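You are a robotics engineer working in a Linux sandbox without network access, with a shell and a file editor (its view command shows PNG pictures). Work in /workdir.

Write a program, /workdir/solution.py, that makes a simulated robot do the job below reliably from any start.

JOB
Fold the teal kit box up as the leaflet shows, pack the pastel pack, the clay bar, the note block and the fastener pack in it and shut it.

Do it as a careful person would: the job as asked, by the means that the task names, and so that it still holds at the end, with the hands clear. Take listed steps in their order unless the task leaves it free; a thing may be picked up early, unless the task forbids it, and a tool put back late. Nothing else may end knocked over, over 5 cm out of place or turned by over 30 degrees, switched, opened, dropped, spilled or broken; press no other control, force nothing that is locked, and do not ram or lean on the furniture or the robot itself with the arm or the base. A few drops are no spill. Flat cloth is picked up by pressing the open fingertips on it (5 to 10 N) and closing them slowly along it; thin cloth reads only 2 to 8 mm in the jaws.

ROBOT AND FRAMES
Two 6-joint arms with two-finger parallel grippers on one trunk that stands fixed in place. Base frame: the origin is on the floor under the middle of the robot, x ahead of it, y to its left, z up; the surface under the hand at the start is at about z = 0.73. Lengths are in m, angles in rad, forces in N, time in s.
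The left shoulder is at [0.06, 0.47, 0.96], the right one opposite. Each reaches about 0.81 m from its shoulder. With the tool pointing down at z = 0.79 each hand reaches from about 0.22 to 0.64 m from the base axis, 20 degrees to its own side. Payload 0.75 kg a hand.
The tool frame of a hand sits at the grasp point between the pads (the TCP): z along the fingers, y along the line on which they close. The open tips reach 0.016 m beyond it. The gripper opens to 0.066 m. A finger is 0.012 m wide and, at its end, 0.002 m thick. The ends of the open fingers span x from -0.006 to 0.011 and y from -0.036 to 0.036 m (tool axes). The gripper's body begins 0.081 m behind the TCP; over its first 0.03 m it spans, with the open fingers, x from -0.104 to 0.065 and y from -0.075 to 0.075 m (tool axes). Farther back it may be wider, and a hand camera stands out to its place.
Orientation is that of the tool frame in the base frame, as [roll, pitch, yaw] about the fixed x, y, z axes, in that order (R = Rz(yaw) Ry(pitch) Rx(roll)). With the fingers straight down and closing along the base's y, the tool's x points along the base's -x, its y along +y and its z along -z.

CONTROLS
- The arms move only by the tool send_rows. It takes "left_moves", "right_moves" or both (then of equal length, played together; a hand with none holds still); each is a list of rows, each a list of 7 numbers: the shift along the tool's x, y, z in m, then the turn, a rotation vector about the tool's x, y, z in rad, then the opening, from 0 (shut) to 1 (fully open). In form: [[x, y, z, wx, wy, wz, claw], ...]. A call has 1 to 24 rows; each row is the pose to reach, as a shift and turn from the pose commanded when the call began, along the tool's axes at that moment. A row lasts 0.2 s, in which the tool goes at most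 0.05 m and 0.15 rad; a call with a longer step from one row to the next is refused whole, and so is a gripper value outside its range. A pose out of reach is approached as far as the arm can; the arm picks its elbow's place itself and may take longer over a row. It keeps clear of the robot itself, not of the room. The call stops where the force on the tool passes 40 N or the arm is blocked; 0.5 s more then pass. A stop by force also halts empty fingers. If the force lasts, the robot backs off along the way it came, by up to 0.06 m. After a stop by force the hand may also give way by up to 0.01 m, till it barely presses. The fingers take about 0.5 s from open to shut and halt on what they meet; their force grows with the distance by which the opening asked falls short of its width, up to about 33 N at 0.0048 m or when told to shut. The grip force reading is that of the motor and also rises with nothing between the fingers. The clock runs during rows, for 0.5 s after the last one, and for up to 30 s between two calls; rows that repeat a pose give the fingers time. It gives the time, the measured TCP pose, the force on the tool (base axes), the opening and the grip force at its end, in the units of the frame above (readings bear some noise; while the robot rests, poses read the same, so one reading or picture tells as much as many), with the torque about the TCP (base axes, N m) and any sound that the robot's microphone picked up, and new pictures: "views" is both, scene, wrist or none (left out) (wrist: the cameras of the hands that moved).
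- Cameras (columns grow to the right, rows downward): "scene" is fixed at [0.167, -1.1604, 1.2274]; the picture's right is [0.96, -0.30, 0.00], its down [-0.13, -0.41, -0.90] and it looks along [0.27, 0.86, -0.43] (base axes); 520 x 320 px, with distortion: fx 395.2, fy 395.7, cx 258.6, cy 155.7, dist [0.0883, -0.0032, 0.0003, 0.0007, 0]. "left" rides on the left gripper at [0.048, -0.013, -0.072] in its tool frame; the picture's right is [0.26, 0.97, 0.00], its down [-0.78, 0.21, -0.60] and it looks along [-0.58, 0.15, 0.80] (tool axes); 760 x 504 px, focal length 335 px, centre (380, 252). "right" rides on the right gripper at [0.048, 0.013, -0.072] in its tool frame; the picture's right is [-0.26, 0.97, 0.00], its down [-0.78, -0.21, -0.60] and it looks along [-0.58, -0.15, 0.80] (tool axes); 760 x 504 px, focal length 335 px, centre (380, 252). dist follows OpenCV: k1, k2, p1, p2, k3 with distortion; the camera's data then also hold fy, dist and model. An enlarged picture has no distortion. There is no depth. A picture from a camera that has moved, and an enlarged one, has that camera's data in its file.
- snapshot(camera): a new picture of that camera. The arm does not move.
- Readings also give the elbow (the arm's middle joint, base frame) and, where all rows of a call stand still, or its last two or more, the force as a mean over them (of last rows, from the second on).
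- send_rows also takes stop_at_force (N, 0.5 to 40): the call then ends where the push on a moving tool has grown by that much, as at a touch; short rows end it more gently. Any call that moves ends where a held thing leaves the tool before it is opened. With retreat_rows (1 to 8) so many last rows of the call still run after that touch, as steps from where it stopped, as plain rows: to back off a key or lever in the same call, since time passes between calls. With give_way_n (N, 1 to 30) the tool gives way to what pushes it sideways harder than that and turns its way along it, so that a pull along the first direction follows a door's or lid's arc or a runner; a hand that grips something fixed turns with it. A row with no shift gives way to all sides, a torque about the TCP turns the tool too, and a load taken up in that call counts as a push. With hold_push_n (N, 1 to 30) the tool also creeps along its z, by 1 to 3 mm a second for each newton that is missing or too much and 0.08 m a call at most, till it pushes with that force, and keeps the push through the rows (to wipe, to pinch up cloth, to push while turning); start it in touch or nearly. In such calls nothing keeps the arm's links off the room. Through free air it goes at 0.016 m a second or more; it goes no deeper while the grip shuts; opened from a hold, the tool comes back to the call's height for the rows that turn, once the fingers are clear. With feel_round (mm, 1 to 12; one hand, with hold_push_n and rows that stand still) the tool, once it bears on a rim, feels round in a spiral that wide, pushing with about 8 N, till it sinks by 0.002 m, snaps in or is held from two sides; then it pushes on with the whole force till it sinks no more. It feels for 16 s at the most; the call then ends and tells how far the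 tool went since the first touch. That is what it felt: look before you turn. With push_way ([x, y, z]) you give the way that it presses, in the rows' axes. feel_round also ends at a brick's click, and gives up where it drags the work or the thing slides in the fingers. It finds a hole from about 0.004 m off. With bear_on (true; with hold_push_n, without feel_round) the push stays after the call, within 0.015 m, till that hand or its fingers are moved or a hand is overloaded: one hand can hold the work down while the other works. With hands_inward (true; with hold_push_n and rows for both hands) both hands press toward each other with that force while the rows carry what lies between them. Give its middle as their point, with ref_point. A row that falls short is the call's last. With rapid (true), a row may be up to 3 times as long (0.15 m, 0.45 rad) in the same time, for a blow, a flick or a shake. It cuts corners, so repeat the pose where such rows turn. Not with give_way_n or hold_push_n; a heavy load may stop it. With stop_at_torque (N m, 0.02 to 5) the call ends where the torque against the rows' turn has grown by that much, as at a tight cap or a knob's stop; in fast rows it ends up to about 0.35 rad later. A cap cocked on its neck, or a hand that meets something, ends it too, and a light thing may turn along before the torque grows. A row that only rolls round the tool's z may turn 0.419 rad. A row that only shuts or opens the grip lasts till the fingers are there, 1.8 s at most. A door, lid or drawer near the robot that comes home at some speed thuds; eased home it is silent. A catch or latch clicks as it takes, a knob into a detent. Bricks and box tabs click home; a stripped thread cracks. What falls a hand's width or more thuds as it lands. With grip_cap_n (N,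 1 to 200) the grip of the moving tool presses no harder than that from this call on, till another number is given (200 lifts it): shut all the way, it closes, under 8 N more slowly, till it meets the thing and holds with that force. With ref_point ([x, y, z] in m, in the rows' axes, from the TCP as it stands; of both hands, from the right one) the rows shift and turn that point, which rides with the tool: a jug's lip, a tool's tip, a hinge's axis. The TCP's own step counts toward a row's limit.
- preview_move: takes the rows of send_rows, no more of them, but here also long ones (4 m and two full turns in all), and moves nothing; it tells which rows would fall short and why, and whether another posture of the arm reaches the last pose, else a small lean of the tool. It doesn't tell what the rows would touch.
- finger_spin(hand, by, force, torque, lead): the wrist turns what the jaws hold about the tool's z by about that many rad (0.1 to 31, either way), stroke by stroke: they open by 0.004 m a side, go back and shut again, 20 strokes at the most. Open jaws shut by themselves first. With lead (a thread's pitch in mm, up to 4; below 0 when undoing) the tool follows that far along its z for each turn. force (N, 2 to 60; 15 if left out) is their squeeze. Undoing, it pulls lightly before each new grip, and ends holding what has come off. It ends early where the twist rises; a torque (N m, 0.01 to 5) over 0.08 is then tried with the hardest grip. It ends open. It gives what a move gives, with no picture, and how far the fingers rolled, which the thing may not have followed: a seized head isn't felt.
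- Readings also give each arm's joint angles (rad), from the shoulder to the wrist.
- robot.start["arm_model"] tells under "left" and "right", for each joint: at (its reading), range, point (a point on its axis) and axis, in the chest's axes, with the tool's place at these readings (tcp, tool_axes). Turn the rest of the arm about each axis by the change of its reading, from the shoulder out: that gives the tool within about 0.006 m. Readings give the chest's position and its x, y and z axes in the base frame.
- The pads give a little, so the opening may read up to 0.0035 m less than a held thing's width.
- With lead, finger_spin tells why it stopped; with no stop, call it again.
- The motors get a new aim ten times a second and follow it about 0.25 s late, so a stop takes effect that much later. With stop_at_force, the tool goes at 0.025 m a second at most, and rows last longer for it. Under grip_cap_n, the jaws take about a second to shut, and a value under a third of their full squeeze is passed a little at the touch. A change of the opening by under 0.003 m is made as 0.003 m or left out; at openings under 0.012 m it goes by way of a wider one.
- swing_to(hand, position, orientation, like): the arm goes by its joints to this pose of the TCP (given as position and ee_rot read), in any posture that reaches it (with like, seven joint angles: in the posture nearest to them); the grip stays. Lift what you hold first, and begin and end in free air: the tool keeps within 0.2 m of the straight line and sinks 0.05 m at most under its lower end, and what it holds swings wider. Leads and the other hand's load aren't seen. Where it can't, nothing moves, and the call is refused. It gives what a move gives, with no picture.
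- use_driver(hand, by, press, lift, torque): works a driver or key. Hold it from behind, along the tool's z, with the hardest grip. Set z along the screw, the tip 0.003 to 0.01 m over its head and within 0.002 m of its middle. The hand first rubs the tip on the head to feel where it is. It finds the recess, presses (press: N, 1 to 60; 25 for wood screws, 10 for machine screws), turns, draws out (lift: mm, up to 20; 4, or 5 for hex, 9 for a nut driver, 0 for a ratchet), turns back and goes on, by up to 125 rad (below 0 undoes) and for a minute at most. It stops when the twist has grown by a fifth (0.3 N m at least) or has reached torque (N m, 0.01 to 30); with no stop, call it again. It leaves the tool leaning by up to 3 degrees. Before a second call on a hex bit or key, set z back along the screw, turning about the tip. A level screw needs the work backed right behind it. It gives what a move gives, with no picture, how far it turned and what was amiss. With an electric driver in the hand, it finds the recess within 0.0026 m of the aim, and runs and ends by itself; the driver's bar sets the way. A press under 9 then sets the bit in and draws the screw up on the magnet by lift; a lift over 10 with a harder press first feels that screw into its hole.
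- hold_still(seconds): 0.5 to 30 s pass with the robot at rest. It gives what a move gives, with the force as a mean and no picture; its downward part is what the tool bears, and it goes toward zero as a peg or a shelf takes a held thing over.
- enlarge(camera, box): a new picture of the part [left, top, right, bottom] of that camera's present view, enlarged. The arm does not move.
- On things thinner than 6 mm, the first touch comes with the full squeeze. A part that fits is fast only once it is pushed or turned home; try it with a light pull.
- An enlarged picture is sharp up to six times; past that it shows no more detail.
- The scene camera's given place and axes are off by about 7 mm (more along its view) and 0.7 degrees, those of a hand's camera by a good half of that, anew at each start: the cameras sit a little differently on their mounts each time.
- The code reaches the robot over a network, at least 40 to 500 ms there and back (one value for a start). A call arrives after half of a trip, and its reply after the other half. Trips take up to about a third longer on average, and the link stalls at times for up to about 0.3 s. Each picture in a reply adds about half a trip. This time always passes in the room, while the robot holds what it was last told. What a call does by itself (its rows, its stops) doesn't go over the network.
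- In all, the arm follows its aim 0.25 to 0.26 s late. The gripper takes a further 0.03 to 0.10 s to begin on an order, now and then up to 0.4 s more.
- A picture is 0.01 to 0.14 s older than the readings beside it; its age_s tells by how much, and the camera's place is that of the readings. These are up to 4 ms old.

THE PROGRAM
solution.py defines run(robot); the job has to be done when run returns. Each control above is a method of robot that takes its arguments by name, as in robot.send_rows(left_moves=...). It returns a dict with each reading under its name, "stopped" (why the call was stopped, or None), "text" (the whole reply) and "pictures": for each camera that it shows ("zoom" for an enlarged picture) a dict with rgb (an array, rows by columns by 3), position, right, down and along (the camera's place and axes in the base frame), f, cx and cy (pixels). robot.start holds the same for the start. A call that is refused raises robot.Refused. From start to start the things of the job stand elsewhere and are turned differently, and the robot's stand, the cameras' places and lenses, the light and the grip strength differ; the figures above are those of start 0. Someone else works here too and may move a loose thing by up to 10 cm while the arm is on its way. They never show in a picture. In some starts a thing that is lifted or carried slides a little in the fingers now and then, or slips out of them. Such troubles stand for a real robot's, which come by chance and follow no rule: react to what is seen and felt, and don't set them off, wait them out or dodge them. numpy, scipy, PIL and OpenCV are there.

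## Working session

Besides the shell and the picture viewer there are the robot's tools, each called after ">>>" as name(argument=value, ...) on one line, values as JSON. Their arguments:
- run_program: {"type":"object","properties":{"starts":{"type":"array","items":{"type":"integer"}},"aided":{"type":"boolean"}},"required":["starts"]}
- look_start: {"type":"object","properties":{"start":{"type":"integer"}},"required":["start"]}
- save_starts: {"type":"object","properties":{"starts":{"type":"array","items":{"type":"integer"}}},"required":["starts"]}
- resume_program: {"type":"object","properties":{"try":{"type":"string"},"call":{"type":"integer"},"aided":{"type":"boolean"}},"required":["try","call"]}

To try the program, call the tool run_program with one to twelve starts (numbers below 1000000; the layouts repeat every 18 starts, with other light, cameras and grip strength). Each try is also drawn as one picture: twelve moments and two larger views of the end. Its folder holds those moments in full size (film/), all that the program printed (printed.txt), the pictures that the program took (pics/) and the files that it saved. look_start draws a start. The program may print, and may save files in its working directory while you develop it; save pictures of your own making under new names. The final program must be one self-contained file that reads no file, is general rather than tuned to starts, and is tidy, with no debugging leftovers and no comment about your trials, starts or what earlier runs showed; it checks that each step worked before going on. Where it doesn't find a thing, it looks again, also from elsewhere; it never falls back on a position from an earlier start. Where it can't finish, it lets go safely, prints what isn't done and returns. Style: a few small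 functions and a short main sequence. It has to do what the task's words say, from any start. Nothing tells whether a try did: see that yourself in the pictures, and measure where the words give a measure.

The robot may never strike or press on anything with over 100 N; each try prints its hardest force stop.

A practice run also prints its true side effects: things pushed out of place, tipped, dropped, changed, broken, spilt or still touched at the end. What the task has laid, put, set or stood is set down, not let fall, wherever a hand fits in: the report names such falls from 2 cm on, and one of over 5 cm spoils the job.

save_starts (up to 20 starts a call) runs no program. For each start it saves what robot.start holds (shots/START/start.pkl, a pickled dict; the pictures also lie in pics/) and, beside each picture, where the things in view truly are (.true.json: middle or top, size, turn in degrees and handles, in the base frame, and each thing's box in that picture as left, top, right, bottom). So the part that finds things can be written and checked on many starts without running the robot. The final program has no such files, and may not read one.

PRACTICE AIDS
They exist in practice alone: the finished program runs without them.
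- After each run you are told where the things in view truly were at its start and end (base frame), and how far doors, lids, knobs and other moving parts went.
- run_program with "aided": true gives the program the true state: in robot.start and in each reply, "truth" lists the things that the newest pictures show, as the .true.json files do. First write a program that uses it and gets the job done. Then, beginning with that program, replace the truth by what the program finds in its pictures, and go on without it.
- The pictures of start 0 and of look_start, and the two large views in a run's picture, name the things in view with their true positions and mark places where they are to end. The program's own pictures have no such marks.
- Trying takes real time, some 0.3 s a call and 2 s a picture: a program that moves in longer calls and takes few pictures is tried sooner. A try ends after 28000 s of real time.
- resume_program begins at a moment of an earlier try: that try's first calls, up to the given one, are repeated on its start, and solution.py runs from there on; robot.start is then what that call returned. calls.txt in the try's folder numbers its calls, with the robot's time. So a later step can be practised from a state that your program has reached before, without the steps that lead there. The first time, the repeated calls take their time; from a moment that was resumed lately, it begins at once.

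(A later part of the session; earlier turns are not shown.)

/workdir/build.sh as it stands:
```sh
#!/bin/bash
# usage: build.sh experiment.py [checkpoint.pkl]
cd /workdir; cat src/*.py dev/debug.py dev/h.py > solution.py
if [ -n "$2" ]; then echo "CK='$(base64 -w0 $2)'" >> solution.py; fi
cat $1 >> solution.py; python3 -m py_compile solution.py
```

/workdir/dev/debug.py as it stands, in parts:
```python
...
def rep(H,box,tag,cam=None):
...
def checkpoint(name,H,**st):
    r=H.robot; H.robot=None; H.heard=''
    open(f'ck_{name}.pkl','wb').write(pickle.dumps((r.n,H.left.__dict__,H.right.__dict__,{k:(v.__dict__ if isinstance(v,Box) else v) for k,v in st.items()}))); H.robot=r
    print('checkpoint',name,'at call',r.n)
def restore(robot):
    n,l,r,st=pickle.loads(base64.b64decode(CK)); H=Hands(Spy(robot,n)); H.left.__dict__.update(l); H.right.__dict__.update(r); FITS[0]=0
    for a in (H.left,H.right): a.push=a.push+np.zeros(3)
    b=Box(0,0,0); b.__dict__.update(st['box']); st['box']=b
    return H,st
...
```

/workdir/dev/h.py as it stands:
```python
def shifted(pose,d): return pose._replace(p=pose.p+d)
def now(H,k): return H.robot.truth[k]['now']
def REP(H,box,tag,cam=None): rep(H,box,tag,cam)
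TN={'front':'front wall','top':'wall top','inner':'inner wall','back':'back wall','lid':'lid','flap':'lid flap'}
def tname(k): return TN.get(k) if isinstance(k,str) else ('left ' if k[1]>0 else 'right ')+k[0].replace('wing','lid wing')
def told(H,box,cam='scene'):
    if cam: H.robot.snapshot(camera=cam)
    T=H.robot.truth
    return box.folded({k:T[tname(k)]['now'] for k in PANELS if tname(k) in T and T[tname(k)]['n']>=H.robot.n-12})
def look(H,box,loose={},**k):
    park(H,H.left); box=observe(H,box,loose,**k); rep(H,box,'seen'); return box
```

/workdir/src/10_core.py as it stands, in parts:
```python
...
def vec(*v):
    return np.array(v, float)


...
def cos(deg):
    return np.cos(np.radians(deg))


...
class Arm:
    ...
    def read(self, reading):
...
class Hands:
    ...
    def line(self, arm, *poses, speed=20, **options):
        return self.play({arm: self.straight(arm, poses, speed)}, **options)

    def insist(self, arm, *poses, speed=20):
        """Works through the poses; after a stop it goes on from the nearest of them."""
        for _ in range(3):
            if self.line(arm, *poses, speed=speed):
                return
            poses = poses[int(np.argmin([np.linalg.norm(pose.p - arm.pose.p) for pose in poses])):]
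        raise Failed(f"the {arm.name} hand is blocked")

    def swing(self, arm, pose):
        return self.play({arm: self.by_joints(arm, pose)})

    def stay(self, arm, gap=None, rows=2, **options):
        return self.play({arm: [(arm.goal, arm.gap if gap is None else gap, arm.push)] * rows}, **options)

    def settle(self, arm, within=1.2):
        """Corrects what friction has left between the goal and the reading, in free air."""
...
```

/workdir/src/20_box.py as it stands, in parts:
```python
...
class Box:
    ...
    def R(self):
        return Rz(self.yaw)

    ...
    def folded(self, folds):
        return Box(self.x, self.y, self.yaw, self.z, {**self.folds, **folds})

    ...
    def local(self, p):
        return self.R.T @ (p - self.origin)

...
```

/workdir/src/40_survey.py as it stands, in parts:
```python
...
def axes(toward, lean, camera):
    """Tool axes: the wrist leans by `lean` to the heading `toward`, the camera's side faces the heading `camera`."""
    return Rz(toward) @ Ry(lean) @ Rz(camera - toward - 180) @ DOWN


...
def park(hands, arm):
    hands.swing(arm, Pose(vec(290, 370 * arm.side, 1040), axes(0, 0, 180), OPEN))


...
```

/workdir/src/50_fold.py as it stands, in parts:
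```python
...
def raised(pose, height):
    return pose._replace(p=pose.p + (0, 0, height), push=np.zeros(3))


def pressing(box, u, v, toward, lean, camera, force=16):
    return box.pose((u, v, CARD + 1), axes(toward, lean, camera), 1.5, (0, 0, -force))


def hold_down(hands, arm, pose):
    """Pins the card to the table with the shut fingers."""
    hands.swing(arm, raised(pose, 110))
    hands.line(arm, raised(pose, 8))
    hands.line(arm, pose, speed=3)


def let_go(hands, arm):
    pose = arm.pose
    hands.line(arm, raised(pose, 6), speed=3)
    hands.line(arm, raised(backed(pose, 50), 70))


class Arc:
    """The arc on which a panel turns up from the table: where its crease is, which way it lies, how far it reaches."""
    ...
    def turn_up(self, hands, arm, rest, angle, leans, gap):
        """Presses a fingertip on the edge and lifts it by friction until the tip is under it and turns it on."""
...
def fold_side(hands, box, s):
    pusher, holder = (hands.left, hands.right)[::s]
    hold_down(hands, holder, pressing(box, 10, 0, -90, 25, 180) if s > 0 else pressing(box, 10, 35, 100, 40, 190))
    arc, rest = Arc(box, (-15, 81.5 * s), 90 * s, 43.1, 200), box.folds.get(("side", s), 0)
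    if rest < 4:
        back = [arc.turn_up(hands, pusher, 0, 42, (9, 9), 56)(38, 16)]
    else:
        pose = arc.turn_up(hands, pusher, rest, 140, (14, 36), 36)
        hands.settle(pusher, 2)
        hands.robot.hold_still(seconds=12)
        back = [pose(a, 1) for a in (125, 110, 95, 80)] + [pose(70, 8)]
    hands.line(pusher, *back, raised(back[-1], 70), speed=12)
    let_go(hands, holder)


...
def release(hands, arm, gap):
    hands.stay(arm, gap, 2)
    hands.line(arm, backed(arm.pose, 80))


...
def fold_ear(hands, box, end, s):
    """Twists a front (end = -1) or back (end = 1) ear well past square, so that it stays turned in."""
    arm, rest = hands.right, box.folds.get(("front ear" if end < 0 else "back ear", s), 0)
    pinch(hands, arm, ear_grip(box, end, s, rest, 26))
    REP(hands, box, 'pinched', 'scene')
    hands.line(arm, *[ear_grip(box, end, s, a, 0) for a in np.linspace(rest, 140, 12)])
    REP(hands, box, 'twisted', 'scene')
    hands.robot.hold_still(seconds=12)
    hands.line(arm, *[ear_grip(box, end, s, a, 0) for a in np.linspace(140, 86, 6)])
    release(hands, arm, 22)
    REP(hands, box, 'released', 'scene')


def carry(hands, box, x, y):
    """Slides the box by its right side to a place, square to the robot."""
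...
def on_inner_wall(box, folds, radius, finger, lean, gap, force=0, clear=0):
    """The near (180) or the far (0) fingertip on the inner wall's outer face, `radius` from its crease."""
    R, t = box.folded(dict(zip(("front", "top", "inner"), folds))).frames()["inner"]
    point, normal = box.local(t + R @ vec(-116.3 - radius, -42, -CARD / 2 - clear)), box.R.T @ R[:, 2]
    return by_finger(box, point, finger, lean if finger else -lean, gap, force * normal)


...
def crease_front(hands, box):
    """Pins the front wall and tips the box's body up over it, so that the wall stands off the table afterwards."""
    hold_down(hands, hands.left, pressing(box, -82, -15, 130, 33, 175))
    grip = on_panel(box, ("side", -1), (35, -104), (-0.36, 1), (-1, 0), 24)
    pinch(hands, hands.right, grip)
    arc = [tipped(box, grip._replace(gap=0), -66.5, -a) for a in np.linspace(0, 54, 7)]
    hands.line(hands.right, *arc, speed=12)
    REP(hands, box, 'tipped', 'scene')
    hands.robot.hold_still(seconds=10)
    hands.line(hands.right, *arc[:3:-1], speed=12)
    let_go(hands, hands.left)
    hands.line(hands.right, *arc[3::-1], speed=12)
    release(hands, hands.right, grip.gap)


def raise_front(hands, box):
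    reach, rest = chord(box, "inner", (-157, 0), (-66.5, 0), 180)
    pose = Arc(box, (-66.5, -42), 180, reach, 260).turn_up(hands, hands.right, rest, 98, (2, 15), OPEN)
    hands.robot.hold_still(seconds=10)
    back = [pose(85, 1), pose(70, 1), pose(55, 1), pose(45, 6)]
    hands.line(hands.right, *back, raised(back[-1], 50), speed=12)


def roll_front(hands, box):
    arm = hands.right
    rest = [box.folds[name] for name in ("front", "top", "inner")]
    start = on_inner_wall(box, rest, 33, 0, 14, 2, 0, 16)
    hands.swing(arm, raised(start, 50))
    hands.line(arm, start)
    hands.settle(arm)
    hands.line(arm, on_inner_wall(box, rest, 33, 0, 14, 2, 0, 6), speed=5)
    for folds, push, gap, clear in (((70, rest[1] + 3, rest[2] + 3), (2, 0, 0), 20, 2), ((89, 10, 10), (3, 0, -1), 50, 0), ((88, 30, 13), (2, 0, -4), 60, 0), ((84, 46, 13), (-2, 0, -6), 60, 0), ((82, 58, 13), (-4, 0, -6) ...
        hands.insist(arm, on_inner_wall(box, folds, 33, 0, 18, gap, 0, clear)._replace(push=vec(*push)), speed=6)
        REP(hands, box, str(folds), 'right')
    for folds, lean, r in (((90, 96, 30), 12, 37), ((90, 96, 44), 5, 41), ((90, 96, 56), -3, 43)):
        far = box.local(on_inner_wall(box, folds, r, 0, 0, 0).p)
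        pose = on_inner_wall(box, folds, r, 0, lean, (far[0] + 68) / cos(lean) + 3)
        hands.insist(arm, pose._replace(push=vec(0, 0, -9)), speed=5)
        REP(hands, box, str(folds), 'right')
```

View /workdir/m.png

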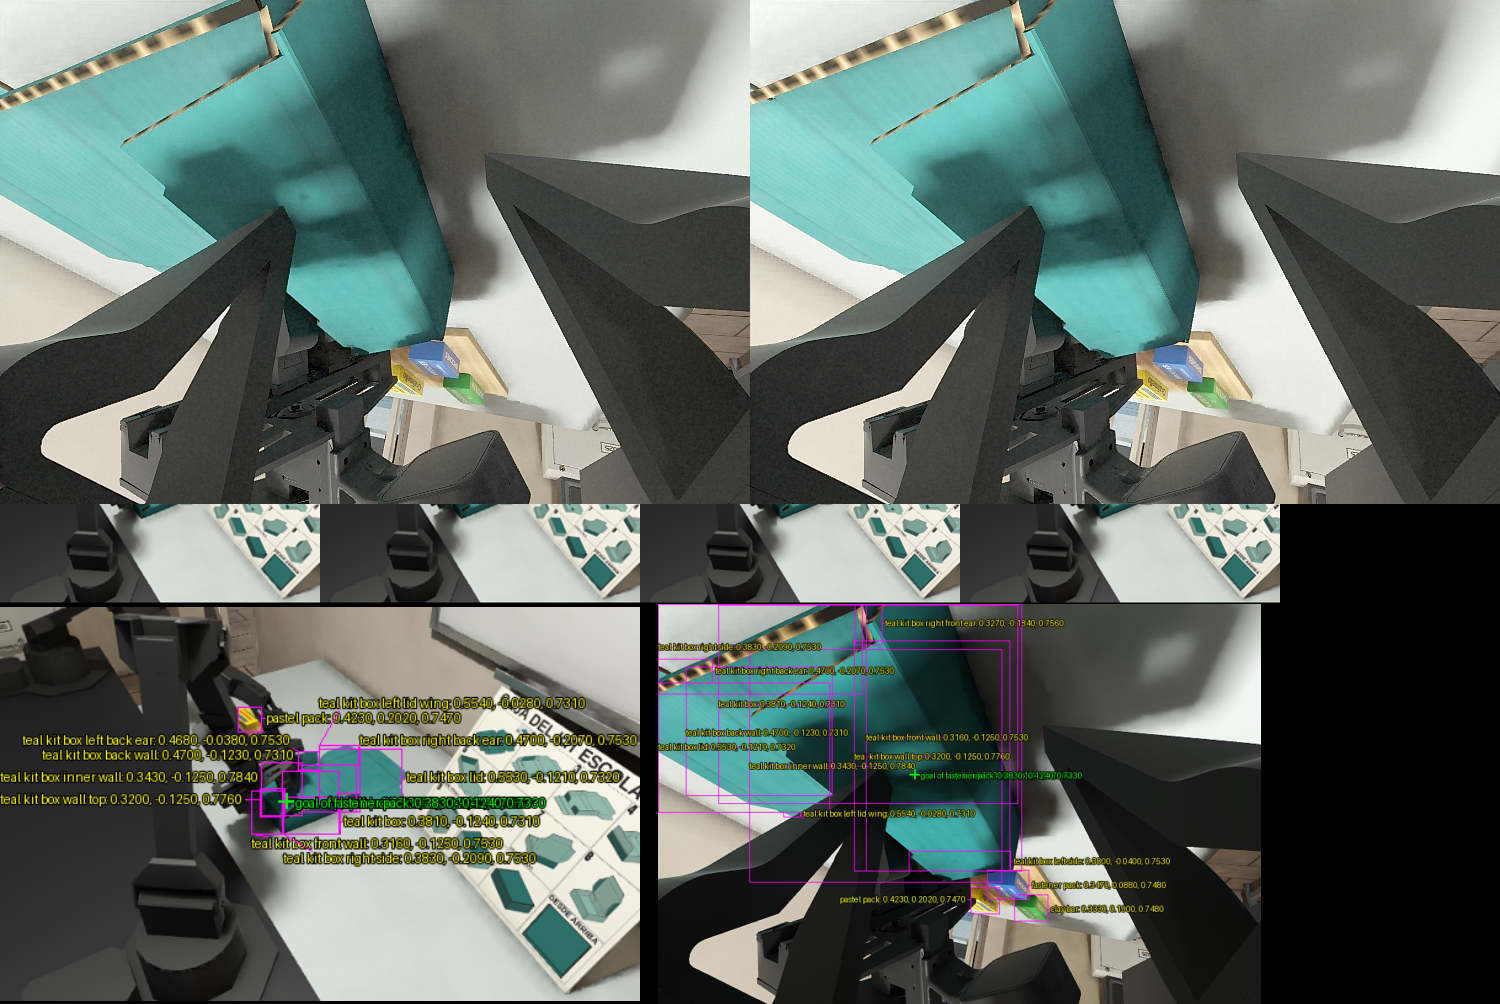

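```bash
cd /workdir
cat > dev/e19.py <<'E'
def run(robot):
    H,st=restore(robot); box=st['box']; L,Rr=H.left,H.right
    box=told(H,box); print(box.x,box.y,box.yaw,box.folds); s=-1
    hold_down(H,L,pressing(box, 10, 35, 100, 40, 190))
    arc=Arc(box, (-15, 81.5 * s), 90 * s, 43.1, 200)
    for ang,T in ((140,30),(140,90),(148,30)):
        pose=arc.turn_up(H,Rr,box.folds['side',s],ang,(14,36),36); H.settle(Rr,2)
        for _ in range(T//30): H.robot.hold_still(seconds=30)
        rep(H,box,'held','scene')
        back=[pose(a,1) for a in (125,110,95,80)]+[pose(70,8)]
        H.line(Rr,*back,raised(back[-1],70),speed=12); rep(H,box,f'rest {ang} {T}','scene'); print(H.robot.truth['right side']['now'])
        H.robot.hold_still(seconds=30); box=told(H,box); print(H.robot.truth['right side']['now'])
E
./build.sh dev/e19.py runs/026_start7/ck_side.pkl
```

```text
(no output)
```

>>> resume_program(try="runs/026_start7", call=143, aided=true)

```text
start 7: the program ran to its end; ended at 648 s after 59 calls; force stops 1, the hardest at 40 N; side effects: kit box is still touched; kit box left side is still touched; picture: runs/039_start7/film.png
truly, at the start (base frame, m): teal kit box middle [0.335, -0.153, 0.731], turned -84.0 degrees; pastel pack middle [0.423, 0.202, 0.747], turned -82.0 degrees; teal kit box inside top [0.337, -0.152, 0.733], turned -84.0 degrees; clay bar middle [0.333, 0.19, 0.748], turned -82.0 degrees; note block middle [0.436, 0.1, 0.747], turned -82.0 degrees; fastener pack middle [0.347, 0.088, 0.748], turned -82.0 degrees; school goods board middle [0.384, 0.151, 0.734], turned -82.0 degrees; teal kit box left front ear middle [0.235, -0.06, 0.731], turned to -0.0 degrees (shut 90.0, open 0.0); teal kit box left side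 middle [0.325, -0.05, 0.731], turned to 0.0 degrees (shut 90.0, open 0.0); teal kit box front wall middle [0.248, -0.162, 0.731], turned to -0.0 degrees (shut 90.0, open 0.0); teal kit box wall top middle [0.223, -0.164, 0.731], turned to -0.0 degrees (shut 90.0, open 0.0); teal kit box inner wall middle [0.198, -0.167, 0.731], turned to -0.0 degrees (shut 90.0, open 0.0); teal kit box left back ear middle [0.412, -0.041, 0.731], turned to 0.0 degrees (shut 90.0, open 0.0); teal kit box left lid wing middle [0.499, -0.042, 0.731], turned to 0.0 degrees (shut 90.0, open 0.0); teal kit box back wall middle [0.423, -0.143, 0.731], turned to -0.0 degrees (shut 90.0, open 0.0); teal kit box right front ear middle [0.256, -0.265, 0.731], turned to -0.0 degrees (shut 90.0, open 0.0)
truly, at the end (base frame, m): teal kit box middle [0.335, -0.147, 0.731], turned -84.0 degrees; pastel pack middle [0.423, 0.202, 0.747], turned -82.0 degrees; teal kit box inside top [0.337, -0.147, 0.733], turned -84.0 degrees; clay bar middle [0.333, 0.19, 0.748], turned -82.0 degrees; note block middle [0.436, 0.1, 0.747], turned -82.0 degrees; fastener pack middle [0.347, 0.088, 0.748], turned -82.0 degrees; teal kit box left side middle [0.325, -0.055, 0.75], turned to 60.6 degrees (shut 90.0, open 0.0); teal kit box left back ear middle [0.412, -0.046, 0.75], turned to -0.2 degrees (shut 90.0, open 0.0); teal kit box back wall middle [0.423, -0.138, 0.731], turned to 0.1 degrees (shut 90.0, open 0.0); teal kit box right side middle [0.344, -0.229, 0.753], turned to 88.2 degrees (shut 90.0, open 0.0); teal kit box front wall middle [0.247, -0.156, 0.732], turned to 0.4 degrees (shut 90.0, open 0.0); teal kit box left front ear middle [0.236, -0.065, 0.75], turned to -0.2 degrees (shut 90.0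, open 0.0); teal kit box wall top middle [0.223, -0.159, 0.732], turned to -0.1 degrees (shut 90.0, open 0.0); teal kit box right front ear middle [0.256, -0.246, 0.753], turned to -16.5 degrees (shut 90.0, open 0.0); teal kit box right back ear middle [0.431, -0.226, 0.753], turned to -16.5 degrees (shut 90.0, open 0.0); teal kit box inner wall middle [0.198, -0.161, 0.732], turned to -0.1 degrees (shut 90.0, open 0.0)
truly, parts that move: teal kit box left front ear turns from 90 (shut) to 0 (open) degrees: -0 at the start, -0.3 to -0 on the way, -0.2 at the end; teal kit box left side turns from 90 (shut) to 0 (open) degrees: 0 at the start, 0 to 84.6 on the way, 60.6 at the end; teal kit box front wall turns from 90 (shut) to 0 (open) degrees: -0 at the start, -0 to 0.8 on the way, 0.4 at the end; teal kit box wall top turns from 90 (shut) to 0 (open) degrees: -0 at the start, -0.1 to -0 on the way, -0.1 at the end; teal kit box inner wall turns from 90 (shut) to 0 (open) degrees: -0 at the start, -0.1 to -0 on the way, -0.1 at the end; teal kit box left back ear turns from 90 (shut) to 0 (open) degrees: 0 at the start, -0.3 to 0 on the way, -0.2 at the end; teal kit box left lid wing turns from 90 (shut) to 0 (open) degrees: 0 at the start, 0 to 0 on the way, 0 at the end; teal kit box back wall turns from 90 (shut) to 0 (open) degrees: -0 at the start, -0 to 0.3 on the way, 0.1 at the end
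340.90963584995507 -146.16879938846444 5.7406965010672995 {('side', 1): np.float64(89.4003889143071), ('side', -1): 83.9, 'front': 0.0, 'top': -0.0, 'inner': -0.0, 'back': 0.0, ('front ear', 1): -0.3, ('front ear', -1): -0.4, ('back ear', -1): -0.6, ('wing', -1): -0.0}
   ! 154 stopped in row 3 (left hand): the force on the tool passed its limit at 40 N (the readings are from after the stop); the commanded pose is now the measured one
[155] preload: LS=60 RS=84 box(-5 -4 -0 y0 t0) |l 8 32 3.7 e -2.2 -2.6 -0.3 F 3 -8 9 w0.3 g0 |r -15 -73 32.6 e 0.0 0.0 0.0 F -2 -0 -0 w35.8 g0
[157] turned: RBE=-8 RFE=-8 RS=139 box(-5 -3 -0 y0 t0) |l 8 33 3.7 e -2.4 -2.1 -0.3 F 3 -7 10 w0.6 g0 |r -15 -42 37.3 e -0.1 4.6 6.0 F -1 -3 10 w35.8 g0
[162] held: RS=136 box(-6 -2 -0 y0 t0) |l 7 33 3.5 e -2.5 -2.1 -0.5 F 2 -6 9 w0.6 g0 |r -15 -51 27.8 e 0.4 -4.9 -3.5 F -0 -0 7 w35.5 g0
[164] rest 140 30: RBE=-6 RFE=-6 RS=85 box(-6 -2 -0 y0 t0) |l 7 34 3.6 e -2.7 -0.9 -0.4 F 1 -3 12 w0.6 g0 |r -9 -87 105.1 e 5.8 -4.2 3.5 F -0 -2 -4 w35.8 g0
84.6
84.6
[172] preload:  box(-6 -1 -0 y0 t0) |l 7 35 3.5 e -3.0 -0.4 -0.5 F 1 -1 11 w0.6 g0 |r -13 -69 33.6 e 2.0 -0.5 -0.1 F -4 -2 2 w35.8 g0
[174] turned: RBE=-12 RFE=-12 RS=140 box(-6 -1 -0 y0 t0) |l 7 35 3.5 e -2.9 -0.3 -0.5 F 1 -1 12 w0.6 g0 |r -16 -44 33.3 e -1.0 2.8 2.0 F -1 -2 8 w35.8 g0
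[180] held:  box(-6 -1 -0 y0 t0) |l 7 35 3.5 e -2.9 -0.3 -0.5 F -0 -0 11 w0.6 g0 |r -16 -45 31.5 e -0.9 1.0 0.3 F -1 0 8 w35.5 g0
[182] rest 140 90: RBE=-6 RFE=-6 RS=85 box(-6 -1 -0 y0 t0) |l 7 35 3.6 e -3.0 0.1 -0.4 F 0 0 12 w0.6 g0 |r -10 -85 105.2 e 5.0 -1.3 3.5 F 0 1 -4 w35.8 g0
84.6
84.6
[191] preload:  box(-6 -1 -0 y0 t0) |l 7 35 3.6 e -3.1 0.1 -0.4 F 1 0 12 w0.6 g0 |r -15 -68 33.1 e 0.3 -0.1 -0.6 F -4 -3 0 w35.8 g0
[193] turned: RBE=-19 RFE=-19 RS=143 box(-6 -1 -0 y0 t0) |l 7 35 3.5 e -2.9 0.2 -0.5 F -1 -1 12 w0.6 g0 |r -17 -41 32.5 e -1.9 2.8 4.3 F -2 -5 13 w35.8 g0
[198] held: RBE=-33 RFE=-33 RS=148 box(-6 -1 -0 y0 t0) |l 7 35 3.5 e -2.9 0.2 -0.5 F 0 -2 12 w0.6 g0 |r -16 -41 29.7 e -0.9 2.8 1.5 F -3 1 17 w34.6 g0
[200] rest 148 30: RBE=-16 RFE=-16 RS=88 box(-6 -1 -0 y0 t0) |l 7 35 3.6 e -2.8 0.2 -0.4 F 0 1 11 w0.6 g0 |r -10 -85 105.0 e 5.4 -1.7 3.4 F 0 1 -4 w35.8 g0
88.2
88.2
```

```bash
cd /workdir && cat dev/e11.py dev/e12.py | head -50; cat runs/026_start7/printed.txt | cut -c1-210 | head -40
```

```text
def run(robot):
    H=Hands(Spy(robot)); tb=true_box(H.robot); L,Rr=H.left,H.right
    box=survey(H,Box(tb.x+5,tb.y-5,tb.yaw+2)); park(H,L)
    box=observe(H,box)
    checkpoint('survey',H,box=box)
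    out=[]
    def keep(): v=View(H,Rr); out.append((v.rgb.astype(np.uint8),tuple(v.camera()),L.tip(L.q)))
    for p,R in (((300,-200,960),axes(0,10,0)),((330,-150,860),axes(0,30,0))):
        H.swing(Rr,Pose(vec(*p),R,OPEN)); keep()
    H.swing(Rr,Pose(vec(330,-200,950),axes(-90,45,-90),OPEN))
    for cam,gap in ((180,66),(90,0)):
        H.swing(L,Pose(vec(330,150,850),axes(0,0,cam),gap)); H.settle(L); keep()
    pickle.dump(out,open('geo.pkl','wb'))
def stroke(H,box,s,d,th0,phi,steps=False):
    Rr=H.right
    A=lambda z,lean,gap,push=0: straddle(box,(0,s*(81.5-d),z),90*s,lean,180,gap,push)
    g=min(66,d+43*cos(th0)+8); l0=-2.3 if th0<5 else 0
    H.swing(Rr,A(60,l0,g)); H.line(Rr,A(8,l0,g)); H.settle(Rr)
    H.line(Rr,A(2,l0,g,1),speed=3); rep(H,box,'touch')
    H.stay(Rr,0,6,grip_cap_n=8); rep(H,box,'closed')
    w=Rr.width; h=43*sin(th0)
    def gap(lean):
        f=lean-l0; b=d*cos(f); c=d*d+2*d*h*sin(f)+h*h-43**2
        return w+(b+np.sqrt(b*b-c))-(d+43*cos(th0))
    H.play({Rr:shut(H.straight(Rr,[A(2,l0,w,10)],5))})
    if steps:
        for l in np.arange(10,phi+1,10):
            H.play({Rr:shut(H.straight(Rr,[A(2,l,gap(l),10)],10))}); rep(H,box,f'lean {l} gap {gap(l):.1f}')
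        H.line(Rr,A(3,phi,Rr.width+5),A(12,phi,Rr.width+8),speed=5)
    else:
        H.play({Rr:[(q,0 if p>9.9 else g,p) for q,g,p in H.straight(Rr,[A(2,phi/2,gap(phi/2),10),A(2,phi,gap(phi),10),A(2,phi,gap(phi),10),A(3,phi,gap(phi)+5),A(12,phi,gap(phi)+8)],10)]})
    H.line(Rr,A(70,phi/2,60)); rep(H,box,'released')
def run(robot):
    H,st=restore(robot); box=st['box']; L,Rr=H.left,H.right
    for s in (-1,1):
        k=('side',s)
        stroke(H,box,s,10,0,33)
        box=observe(H,box,{k:(0,90)}); rep(H,box,'seen')
        stroke(H,box,s,16,box.folds[k],40,True)
        box=observe(H,box,{k:(0,120)}); rep(H,box,'seen')
    checkpoint('side',H,box=box)
[59] preload:  box(-6 -4 -0 y0 t0) |l 7 34 3.6 e -3.2 -0.8 -0.4 F -4 9 26 w0.3 g0 |r -16 -97 4.2 e -0.9 0.1 -0.2 F -4 -16 5 w57.9 g6
[61] turned: RS=44 box(-6 -4 -0 y0 t0) |l 7 34 3.6 e -3.1 -0.8 -0.4 F -3 8 25 w0.3 g0 |r -16 -86 33.3 e -1.2 0.8 -0.3 F -3 -15 2 w57.9 g6
  fit1: 340.7 -149.7 5.8 RS=19~1 n=274/340
[71] seen: RS=18 box(-6 -2 -0 y0 t0)
[82] preload:  box(-5 -3 -0 y0 t0) |l 9 35 3.7 e -0.8 -0.2 -0.3 F -5 10 26 w1.0 g0 |r -16 -107 4.2 e -1.2 -6.8 -1.0 F -11 -19 16 w37.8 g6
[84] turned: RBE=-11 RFE=-11 RS=140 box(-5 -3 -0 y0 t0) |l 9 35 3.7 e -0.8 -0.3 -0.3 F -3 10 25 w0.6 g0 |r -15 -47 32.5 e 0.3 -0.3 1.2 F -1 -6 12 w35.8 g0
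  fit2: 340.5 -149.3 5.6 RS=85~1 n=251/322
[95] seen: RS=84 box(-6 -2 -0 y0 t0)
[106] preload: RS=84 box(-6 -2 -0 y0 t0) |l -17 95 4.5 e -2.2 -1.6 0.1 F -5 26 5 w57.3 g6 |r 8 -2 2.9 e -1.6 -2.2 -1.1 F -7 -6 24 w1.0 g0
[108] turned: LS=38 RS=84 box(-5 -2 -0 y0 t0) |l -17 87 30.1 e -2.3 0.2 -3.5 F -5 27 6 w57.6 g7 |r 8 -2 2.8 e -1.6 -2.3 -1.2 F -7 -7 24 w1.0 g0
  fit3: 340.9 -148.8 5.7 LS=16~1 RS=85~1 n=236/307
[118] seen: LS=15 RS=84 box(-5 -2 -0 y0 t0)
[129] preload: LS=15 RS=84 box(-5 -1 -0 y0 t0) |l -16 102 4.3 e -0.6 -0.1 -0.7 F -5 19 9 w36.5 g4 |r 8 -1 2.6 e -2.3 -1.2 -1.4 F -4 -6 23 w0.0 g0
[131] turned: LBE=-9 LFE=-9 LS=139 RS=84 box(-5 -1 -0 y0 t0) |l -15 47 31.1 e 0.0 0.6 -0.2 F 1 4 11 w35.8 g1 |r 8 -1 2.6 e -2.2 -1.2 -1.4 F -4 -4 22 w0.0 g0
  fit4: 340.9 -146.2 5.7 LS=89~1 RS=84~1 n=215/307
[142] seen: LS=84 RS=84 box(-5 -4 1 y0 t0)
checkpoint side at call 143
[150] pushed: LS=83 RBE=-6 RFE=-5 RS=137 box(-3 0 -0 y-1 t0) |l 24 14 3.5 e -1.5 -1.1 -0.5 F -2 7 23 w0.6 g0 |r -57 -58 24.9 e -2.7 -8.4 -2.1 F -9 -9 7 w0.3 g0
[155] set: LS=83 RBE=-11 RFE=-11 RS=139 box(-3 0 -0 y-1 t0) |l 24 14 3.6 e -1.4 -1.2 -0.4 F -3 7 23 w0.6 g0 |r -50 -50 28.2 e 4.2 -0.9 1.2 F 4 -4 -1 w0.0 g0
  fit5: 341.1 -140.1 5.0 LS=87~1 RS=86~1 RFE=0~1 n=247/323
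[165] seen: LS=83 RS=84 box(-5 -2 -0 y-0 t0)
[173] pushed: back=3 front=-10 inner=4 LBE=-3? LFE=15 LS=126 RS=84 top=3 box(6 -8 3 y6 t2) |l -86 43 27.3 e -28.9 -2.9 0.3 F -14 21 10 w1.3 g0 |r 35 -7 5.2 e 9.6 -7.0 1.2 F -0 -6 22 w0.3 g0
   ! 175 stopped in row 2 (right hand): the force on the tool passed its limit at 40 N (the readings are from after the stop); the commanded pose is now the measured one
[177] set: LBE=-1 LFE=4 LS=86 RS=84 box(16 -23 1 y16 t0) |l -63 45 24.8 e 0.0 0.0 0.0 F -0 1 0 w1.9 g0 |r 40 -10 3.8 e 0.0 0.0 0.0 F -0 0 -2 w0.6 g0
  fit6: 364.6 -164.8 22.4 LS=86~1 LFE=6~1 RS=87~1 n=244/285
[187] seen: LBE=-1 LFE=4 LS=84 RS=84 box(-6 -2 -0 y-0 t0)
checkpoint ears at call 188
```

```bash
cd /workdir && python3 - <<'E'
s=open('src/50_fold.py').read()
s=s.replace("pose = arc.turn_up(hands, pusher, rest, 140, (14, 36), 36)","pose = arc.turn_up(hands, pusher, rest, 149, (14, 38), 36)")
s=s.replace("np.linspace(rest, 140, 12)","np.linspace(rest, 149, 12)").replace("np.linspace(140, 86, 6)","np.linspace(149, 90, 6)")
s=s.replace("    hands.robot.hold_still(seconds=10)\n    back = [pose(85, 1)","    back = [pose(85, 1)")
s=s[:s.index("def roll_front")]+'''def roll_front(hands, box):
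    arm = hands.right
    start = on_inner_wall(box, (47, 0, 0), 33, 0, 14, 2, 0, 20)
    hands.swing(arm, raised(start, 50))
    hands.line(arm, start)
    hands.settle(arm)
    hands.line(arm, on_inner_wall(box, (47, 0, 0), 33, 0, 14, 2, 0, 6), speed=5)
    for folds, push, gap, clear in (((70, 3, 3), (2, 0, 0), 20, 2), ((89, 10, 10), (3, 0, -1), 50, 0), ((89, 30, 13), (3, 0, -4), 60, 0), ((88, 50, 13), (1, 0, -6), 60, 0), ((87, 67, 13), (0, 0, -7), 60, 0), ((87, 84, 13), (-1, 0, -7), 60, 0), ((88, 96, 17), (-2, 0, -7), 60, 0)):
        hands.insist(arm, on_inner_wall(box, folds, 34, 0, 18, gap, 0, clear)._replace(push=vec(*push)), speed=6)
        REP(hands, box, str(folds), 'right')
    for folds, lean, r in (((90, 96, 30), 12, 37), ((90, 96, 44), 5, 41), ((90, 96, 56), -3, 43)):
        far = box.local(on_inner_wall(box, folds, r, 0, 0, 0).p)
        pose = on_inner_wall(box, folds, r, 0, lean, (far[0] + 68) / cos(lean) + 3)
        hands.insist(arm, pose._replace(push=vec(0, 0, -9)), speed=5)
    hands.insist(arm, box.pose((-62, -42, 7), box.R.T @ pose.R, 0), speed=3)
    hands.stay(arm, 0, 4)
    REP(hands, box, 'squeezed', 'right')
    release(hands, arm, 30)
'''
open('src/50_fold.py','w').write(s)
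E
cat > dev/e20.py <<'E'
def run(robot):
    H,st=restore(robot); box=st['box']; L,Rr=H.left,H.right
    for s in (-1,1):
        for _ in range(3):
            if box.folds.get(('side',s),0)<76:
                fold_side(H,box,s); box=look(H,box,{('side',s):(0,100),('front ear',s):(-30,0),('back ear',s):(-30,0)}); park(H,Rr)
    checkpoint('side',H,box=box)
    hold_down(H,L,pressing(box,170,93,115,38,205,10))
    for s in (1,-1): fold_ear(H,box,-1,s)
    let_go(H,L); box=box.folded({('front ear',s):88 for s in (1,-1)})
    box=look(H,box); box=carry(H,box,375,-125); park(H,Rr)
    checkpoint('ears',H,box=box)
    crease_front(H,box); box=look(H,box,{'front':(0,90)}); park(H,Rr)
    hold_down(H,L,pressing(box,22,12,100,32,10))
    raise_front(H,box)
    checkpoint('hooked',H,box=box)
    roll_front(H,box); rep(H,box,'rolled','right')
    box=box.folded({'front':90,'top':76,'inner':104,('side',1):88,('side',-1):88,('front ear',1):90,('front ear',-1):90})
    let_go(H,L); box=look(H,box)
    checkpoint('rolled',H,box=box)
    p=box.pose((-61,0,48),axes(-90,10,-90),1.5)
    H.swing(Rr,raised(p,50)); H.line(Rr,raised(p,6)); H.settle(Rr)
    for f in (5,12,19,26,32):
        H.line(Rr,p._replace(push=vec(0,0,-f)),speed=3); H.stay(Rr); rep(H,box,f'press{f}','right')
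    H.line(Rr,raised(p,4),raised(p,50)); rep(H,box,'off','right')
    checkpoint('pressed',H,box=box)
E
./build.sh dev/e20.py runs/019_start7/ck_survey.pkl
```

```text
(no output)
```

>>> resume_program(try="runs/019_start7", call=51, aided=true)

```text
start 7: the program ran to its end; ended at 635 s after 243 calls; force stops 1, the hardest at 42 N; side effects: none; picture: runs/040_start7/film.png
truly, at the start (base frame, m): teal kit box middle [0.335, -0.153, 0.731], turned -84.0 degrees; pastel pack middle [0.423, 0.202, 0.747], turned -82.0 degrees; teal kit box inside top [0.337, -0.152, 0.733], turned -84.0 degrees; clay bar middle [0.333, 0.19, 0.748], turned -82.0 degrees; note block middle [0.436, 0.1, 0.747], turned -82.0 degrees; fastener pack middle [0.347, 0.088, 0.748], turned -82.0 degrees; school goods board middle [0.384, 0.151, 0.734], turned -82.0 degrees; teal kit box left front ear middle [0.235, -0.06, 0.731], turned to -0.0 degrees (shut 90.0, open 0.0); teal kit box left side middle [0.325, -0.05, 0.731], turned to 0.0 degrees (shut 90.0, open 0.0); teal kit box front wall middle [0.248, -0.162, 0.731], turned to -0.0 degrees (shut 90.0, open 0.0); teal kit box wall top middle [0.223, -0.164, 0.731], turned to -0.0 degrees (shut 90.0, open 0.0); teal kit box inner wall middle [0.198, -0.167, 0.731], turned to -0.0 degrees (shut 90.0, open 0.0); teal kit box left back ear middle [0.412, -0.041, 0.731], turned to 0.0 degrees (shut 90.0, open 0.0); teal kit box left lid wing middle [0.499, -0.042, 0.731], turned to 0.0 degrees (shut 90.0, open 0.0); teal kit box back wall middle [0.423, -0.143, 0.731], turned to -0.0 degrees (shut 90.0, open 0.0); teal kit box right front ear middle [0.256, -0.265, 0.731], turned to -0.0 degrees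 (shut 90.0, open 0.0)
truly, at the end (base frame, m): teal kit box middle [0.389, -0.131, 0.732], turned -84.0 degrees; pastel pack middle [0.423, 0.202, 0.747], turned -82.0 degrees; teal kit box inside top [0.391, -0.13, 0.733], turned -84.0 degrees; clay bar middle [0.333, 0.19, 0.748], turned -82.0 degrees; note block middle [0.436, 0.1, 0.747], turned -82.0 degrees; fastener pack middle [0.347, 0.088, 0.748], turned -82.0 degrees; teal kit box inner wall middle [0.305, -0.139, 0.772], turned to 61.6 degrees (shut 90.0, open 0.0); teal kit box wall top middle [0.287, -0.141, 0.758], turned to 55.8 degrees (shut 90.0, open 0.0); teal kit box front wall middle [0.305, -0.139, 0.743], turned to 32.5 degrees (shut 90.0, open 0.0); teal kit box right front ear middle [0.331, -0.191, 0.752], turned to 88.3 degrees (shut 90.0, open 0.0); teal kit box left side middle [0.381, -0.05, 0.753], turned to 90.6 degrees (shut 90.0, open 0.0); teal kit box right side middle [0.397, -0.211, 0.753], turned to 91.1 degrees (shut 90.0, open 0.0); teal kit box back wall middle [0.477, -0.122, 0.732], turned to -0.0 degrees (shut 90.0, open 0.0); teal kit box left back ear middle [0.465, -0.031, 0.753], turned to -25.3 degrees (shut 90.0, open 0.0); teal kit box right back ear middle [0.482, -0.215, 0.753], turned to -29.2 degrees (shut 90.0, open 0.0); teal kit box lid middle [0.559, -0.113, 0.731], turned to 0.0 degrees (shut 90.0, open 0.0)
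truly, parts that move: teal kit box left front ear turns from 90 (shut) to 0 (open) degrees: -0 at the start, -49.5 to 149.7 on the way, 87.4 at the end; teal kit box left side turns from 90 (shut) to 0 (open) degrees: 0 at the start, 0 to 151.8 on the way, 90.6 at the end; teal kit box front wall turns from 90 (shut) to 0 (open) degrees: -0 at the start, -0.1 to 90.6 on the way, 32.5 at the end; teal kit box wall top turns from 90 (shut) to 0 (open) degrees: -0 at the start, -0 to 98.3 on the way, 55.8 at the end; teal kit box inner wall turns from 90 (shut) to 0 (open) degrees: -0 at the start, -0 to 110.3 on the way, 61.6 at the end; teal kit box left back ear turns from 90 (shut) to 0 (open) degrees: 0 at the start, -49.5 to 0.1 on the way, -25.3 at the end; teal kit box left lid wing turns from 90 (shut) to 0 (open) degrees: 0 at the start, -0.1 to 0 on the way, 0 at the end; teal kit box back wall turns from 90 (shut) to 0 (open) degrees: -0 at the start, -1.3 to 0.5 on the way, -0 at the end
-1.8 -1.6 -1.0 F -6 10 23 w0.3 g0 |r -23 -45 86.4 e 2.4 -0.4 1.7 F -8 -3 3 w65.9 g1
checkpoint hooked at call 233
[241] (70, 3, 3): front=73 inner=2 top=3 box(-5 -4 -0 y0 t0) |l 21 10 3.1 e -1.5 -1.9 -0.9 F -2 4 21 w0.3 g0 |r -104 -42 76.3 e 0.6 -1.2 -1.3 F 0 -1 -4 w20.2 g0
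[243] (89, 10, 10): front=91 inner=7 top=9 box(-5 -4 -0 y0 t0) |l 21 10 3.1 e -1.4 -2.0 -0.9 F -2 3 22 w0.3 g0 |r -82 -41 74.7 e -1.4 -1.1 -1.7 F -7 -5 2 w49.9 g0
[245] (89, 30, 13): inner=13 top=30 box(-5 -4 -0 y0 t0) |l 21 10 3.0 e -1.3 -2.0 -1.0 F -1 3 21 w0.3 g0 |r -70 -41 66.6 e 0.8 -1.6 -1.2 F -5 -3 5 w59.8 g0
[247] (88, 50, 13): top=51 box(-5 -4 -0 y0 t0) |l 21 10 3.0 e -1.3 -2.0 -1.0 F -2 2 21 w0.3 g0 |r -62 -41 55.2 e 0.3 -1.9 -2.8 F -3 -3 6 w60.2 g0
[249] (87, 67, 13): inner=10 top=65 box(-5 -4 -0 y0 t0) |l 21 10 2.9 e -1.1 -2.0 -1.1 F -1 2 20 w0.3 g0 |r -59 -41 48.1 e -1.0 -1.5 0.4 F -7 -7 19 w59.5 g0
   ! 250 stopped in row 3 (right hand): the force on the tool passed its limit at 42 N (the readings are from after the stop); the commanded pose is now the measured one
[253] (87, 84, 13): front=86 inner=7 top=85 box(-3 -3 -0 y1 t0) |l 22 11 3.3 e 0.4 -1.2 -0.7 F 5 -5 11 w0.6 g0 |r -57 -39 40.1 e -0.7 0.1 4.3 F -5 -4 6 w59.8 g0
[255] (88, 96, 17): inner=13 top=98 box(-3 -3 -0 y1 t0) |l 22 11 3.3 e 0.3 -1.1 -0.7 F 4 -5 12 w0.3 g0 |r -58 -40 27.6 e -0.1 -0.2 3.2 F 0 -1 5 w60.2 g1
[261] squeezed: front=90 inner=110 top=70 box(-2 -2 1 y1 t0) |l 23 12 3.2 e 1.4 -0.1 -0.8 F 2 -2 12 w0.6 g0 |r -59 -42 12.9 e 3.2 0.5 5.9 F 5 1 -6 w8.3 g23
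[264] rolled: front=52 inner=62 RFE=88 top=56 box(-2 -2 -0 y1 t0) |l 23 12 3.2 e 1.4 0.0 -0.8 F 3 -3 12 w0.3 g0 |r -55 -61 92.0 e 3.1 3.1 8.2 F 3 3 -3 w30.4 g0
  fit7: 358.6 -123.8 0.7 front=87~2 top=76~3 inner=104~3 LS=90~1 LFE=90~3 LBE=-26~3 RS=92~1 RFE=90~3 RBE=-27~3 n=171/234
[274] seen:  box(15 -2 -0 y0 t0)
checkpoint rolled at call 274
[280] press5: front=49 LFE=87? top=61 box(15 -3 1 y0 t0) |r -63 -2 43.1 e -1.5 -1.9 -4.9 F -2 -0 3 w1.0 g0
[283] press12: inner=59 top=65 box(15 -3 7 y0 t5) |r -66 -3 40.9 e -4.8 -2.6 -7.1 F -2 1 10 w0.3 g0
[286] press19: front=21 inner=63 box(24 -8 4 y2 t3) |r -71 -11 29.0 e -10.1 -10.8 -19.0 F 1 2 4 w1.0 g0
[289] press26: front=18 top=57 box(30 -7 1 y5 t1) |r -76 -17 21.4 e -15.0 -17.4 -26.6 F -0 1 4 w1.0 g0
[292] press32: front=32 box(30 -7 1 y5 t0) |r -78 -24 13.8 e -17.2 -23.7 -34.2 F -0 1 1 w1.0 g0
[294] off:  box(30 -7 1 y5 t0) |r -60 -0 98.7 e 0.7 -0.2 0.7 F -1 -0 -4 w1.0 g0
checkpoint pressed at call 294
```

```bash
cd /workdir && cat runs/040_start7/printed.txt | grep -v preload | sed 's/ F [^|]*//g' | cut -c1-170 | head -42
```

```text
[60] turned: RS=44 box(-6 -5 -0 y0 t0) |l 6 35 3.3 e -3.6 -0.1 -0.7|r -17 -88 32.6 e -1.6 -1.0 -1.0
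  fit1: 341.5 -152.1 5.8 RS=19~1 RFE=-1~3 RBE=2~2 n=273/337
[70] seen: RS=19 box(-6 -2 -0 y0 t0)
[83] turned: RBE=-18 RFE=-18 RS=143 box(-3 -1 -0 y0 t0) |l 7 35 3.4 e -2.5 0.0 -0.6|r -15 -45 31.4 e -0.0 -1.1 3.0
  fit2: 343.4 -150.1 6.2 RS=93~1 RFE=-30~1 RBE=-28~1 n=285/373
[95] seen: RBE=-29 RFE=-29 RS=92 box(-5 -2 -0 y-0 t0)
[108] turned: LS=40 box(-4 -1 -0 y-0 t0) |l -16 87 31.0 e -1.5 -0.1 -2.6|r 8 -2 2.9 e -1.6 -2.3 -1.1
  fit3: 343.9 -148.9 6.4 LS=16~1 LFE=1~2 LBE=2~2 RS=93~1 RFE=-30~1 RBE=-29~1 n=299/363
[118] seen: LS=16 box(-5 -2 1 y-0 t0)
[131] turned: LBE=-18 LFE=-18 LS=143 box(-5 -2 -0 y-0 t0) |l -14 45 31.2 e 0.9 1.3 2.8|r 9 -1 2.8 e -0.6 -0.7 -1.2
  fit4: 344.8 -148.8 6.5 LS=93~1 LFE=-23~1 LBE=-25~1 RS=92~1 RFE=-30~1 RBE=-29~1 n=299/372
[143] seen: LBE=-26? LFE=-26 LS=90 box(-6 -2 -0 y0 t0)
checkpoint side at call 144
[155] pinched: LFE=-22 box(-5 -3 1 y-1 t0) |l 169 93 3.1 e -0.7 -0.1 -0.9|r -98 94 27.0 e 0.6 -1.4 0.4
[158] twisted: LFE=150 LS=92 box(-6 -3 1 y-1 t0) |l 170 93 3.2 e -0.4 -0.4 -0.8|r -28 60 26.2 e 1.8 -0.6 1.1
[163] released: LFE=89 LS=91 box(-6 -2 1 y-1 t0) |l 170 92 3.2 e -0.3 -1.0 -0.8|r -62 52 103.8 e 1.3 0.3 0.2
[168] pinched:  box(-6 -2 1 y-1 t0) |l 170 92 3.1 e -0.2 -1.2 -0.9|r -97 -100 26.7 e 0.0 -0.3 -0.1
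[171] twisted: RFE=148 box(-6 -3 -0 y-1 t0) |l 170 92 3.1 e -0.1 -1.4 -0.9|r -30 -60 25.4 e 0.3 0.7 0.2
[176] released: RFE=88 box(-6 -3 1 y-1 t0) |l 170 91 3.1 e -0.0 -1.5 -0.9|r -64 -52 103.7 e -0.4 0.1 0.1
  fit5: 345.0 -148.7 6.0 LS=91~1 LFE=88~3 LBE=-26~1 RS=92~1 RFE=88~3 RBE=-30~1 n=308/345
[185] seen:  box(-7 -2 1 y0 t0)
checkpoint ears at call 195
[207] tipped: front=53 box(-33 -2 54 y0 t53) |l -85 -17 5.6 e -2.8 -2.1 1.6|r -25 -81 94.4 e 0.1 -0.1 -2.5
  fit6: 377.2 -125.0 -0.1 front=27~1 LS=93~1 LFE=88~3 LBE=-26~1 RS=93~1 RFE=88~3 RBE=-30~1 n=316/400
[221] seen: front=29 box(-7 -2 1 y0 t0)
[232] turned: front=91 inner=9 RFE=90 top=12 box(-6 -3 -0 y0 t0) |l 20 10 3.0 e -1.8 -1.6 -1.0|r -23 -45 86.4 e 2.4 -0.4 1.7
checkpoint hooked at call 233
[241] (70, 3, 3): front=73 inner=2 top=3 box(-5 -4 -0 y0 t0) |l 21 10 3.1 e -1.5 -1.9 -0.9|r -104 -42 76.3 e 0.6 -1.2 -1.3
[243] (89, 10, 10): front=91 inner=7 top=9 box(-5 -4 -0 y0 t0) |l 21 10 3.1 e -1.4 -2.0 -0.9|r -82 -41 74.7 e -1.4 -1.1 -1.7
[245] (89, 30, 13): inner=13 top=30 box(-5 -4 -0 y0 t0) |l 21 10 3.0 e -1.3 -2.0 -1.0|r -70 -41 66.6 e 0.8 -1.6 -1.2
[247] (88, 50, 13): top=51 box(-5 -4 -0 y0 t0) |l 21 10 3.0 e -1.3 -2.0 -1.0|r -62 -41 55.2 e 0.3 -1.9 -2.8
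[249] (87, 67, 13): inner=10 top=65 box(-5 -4 -0 y0 t0) |l 21 10 2.9 e -1.1 -2.0 -1.1|r -59 -41 48.1 e -1.0 -1.5 0.4
   ! 250 stopped in row 3 (right hand): the force on the tool passed its limit at 42 N (the readings are from after the stop); the commanded pose is now the measured one
[253] (87, 84, 13): front=86 inner=7 top=85 box(-3 -3 -0 y1 t0) |l 22 11 3.3 e 0.4 -1.2 -0.7|r -57 -39 40.1 e -0.7 0.1 4.3
[255] (88, 96, 17): inner=13 top=98 box(-3 -3 -0 y1 t0) |l 22 11 3.3 e 0.3 -1.1 -0.7|r -58 -40 27.6 e -0.1 -0.2 3.2
[261] squeezed: front=90 inner=110 top=70 box(-2 -2 1 y1 t0) |l 23 12 3.2 e 1.4 -0.1 -0.8|r -59 -42 12.9 e 3.2 0.5 5.9
[264] rolled: front=52 inner=62 RFE=88 top=56 box(-2 -2 -0 y1 t0) |l 23 12 3.2 e 1.4 0.0 -0.8|r -55 -61 92.0 e 3.1 3.1 8.2
  fit7: 358.6 -123.8 0.7 front=87~2 top=76~3 inner=104~3 LS=90~1 LFE=90~3 LBE=-26~3 RS=92~1 RFE=90~3 RBE=-27~3 n=171/234
[274] seen:  box(15 -2 -0 y0 t0)
checkpoint rolled at call 274
[280] press5: front=49 LFE=87? top=61 box(15 -3 1 y0 t0) |r -63 -2 43.1 e -1.5 -1.9 -4.9
[283] press12: inner=59 top=65 box(15 -3 7 y0 t5) |r -66 -3 40.9 e -4.8 -2.6 -7.1
```

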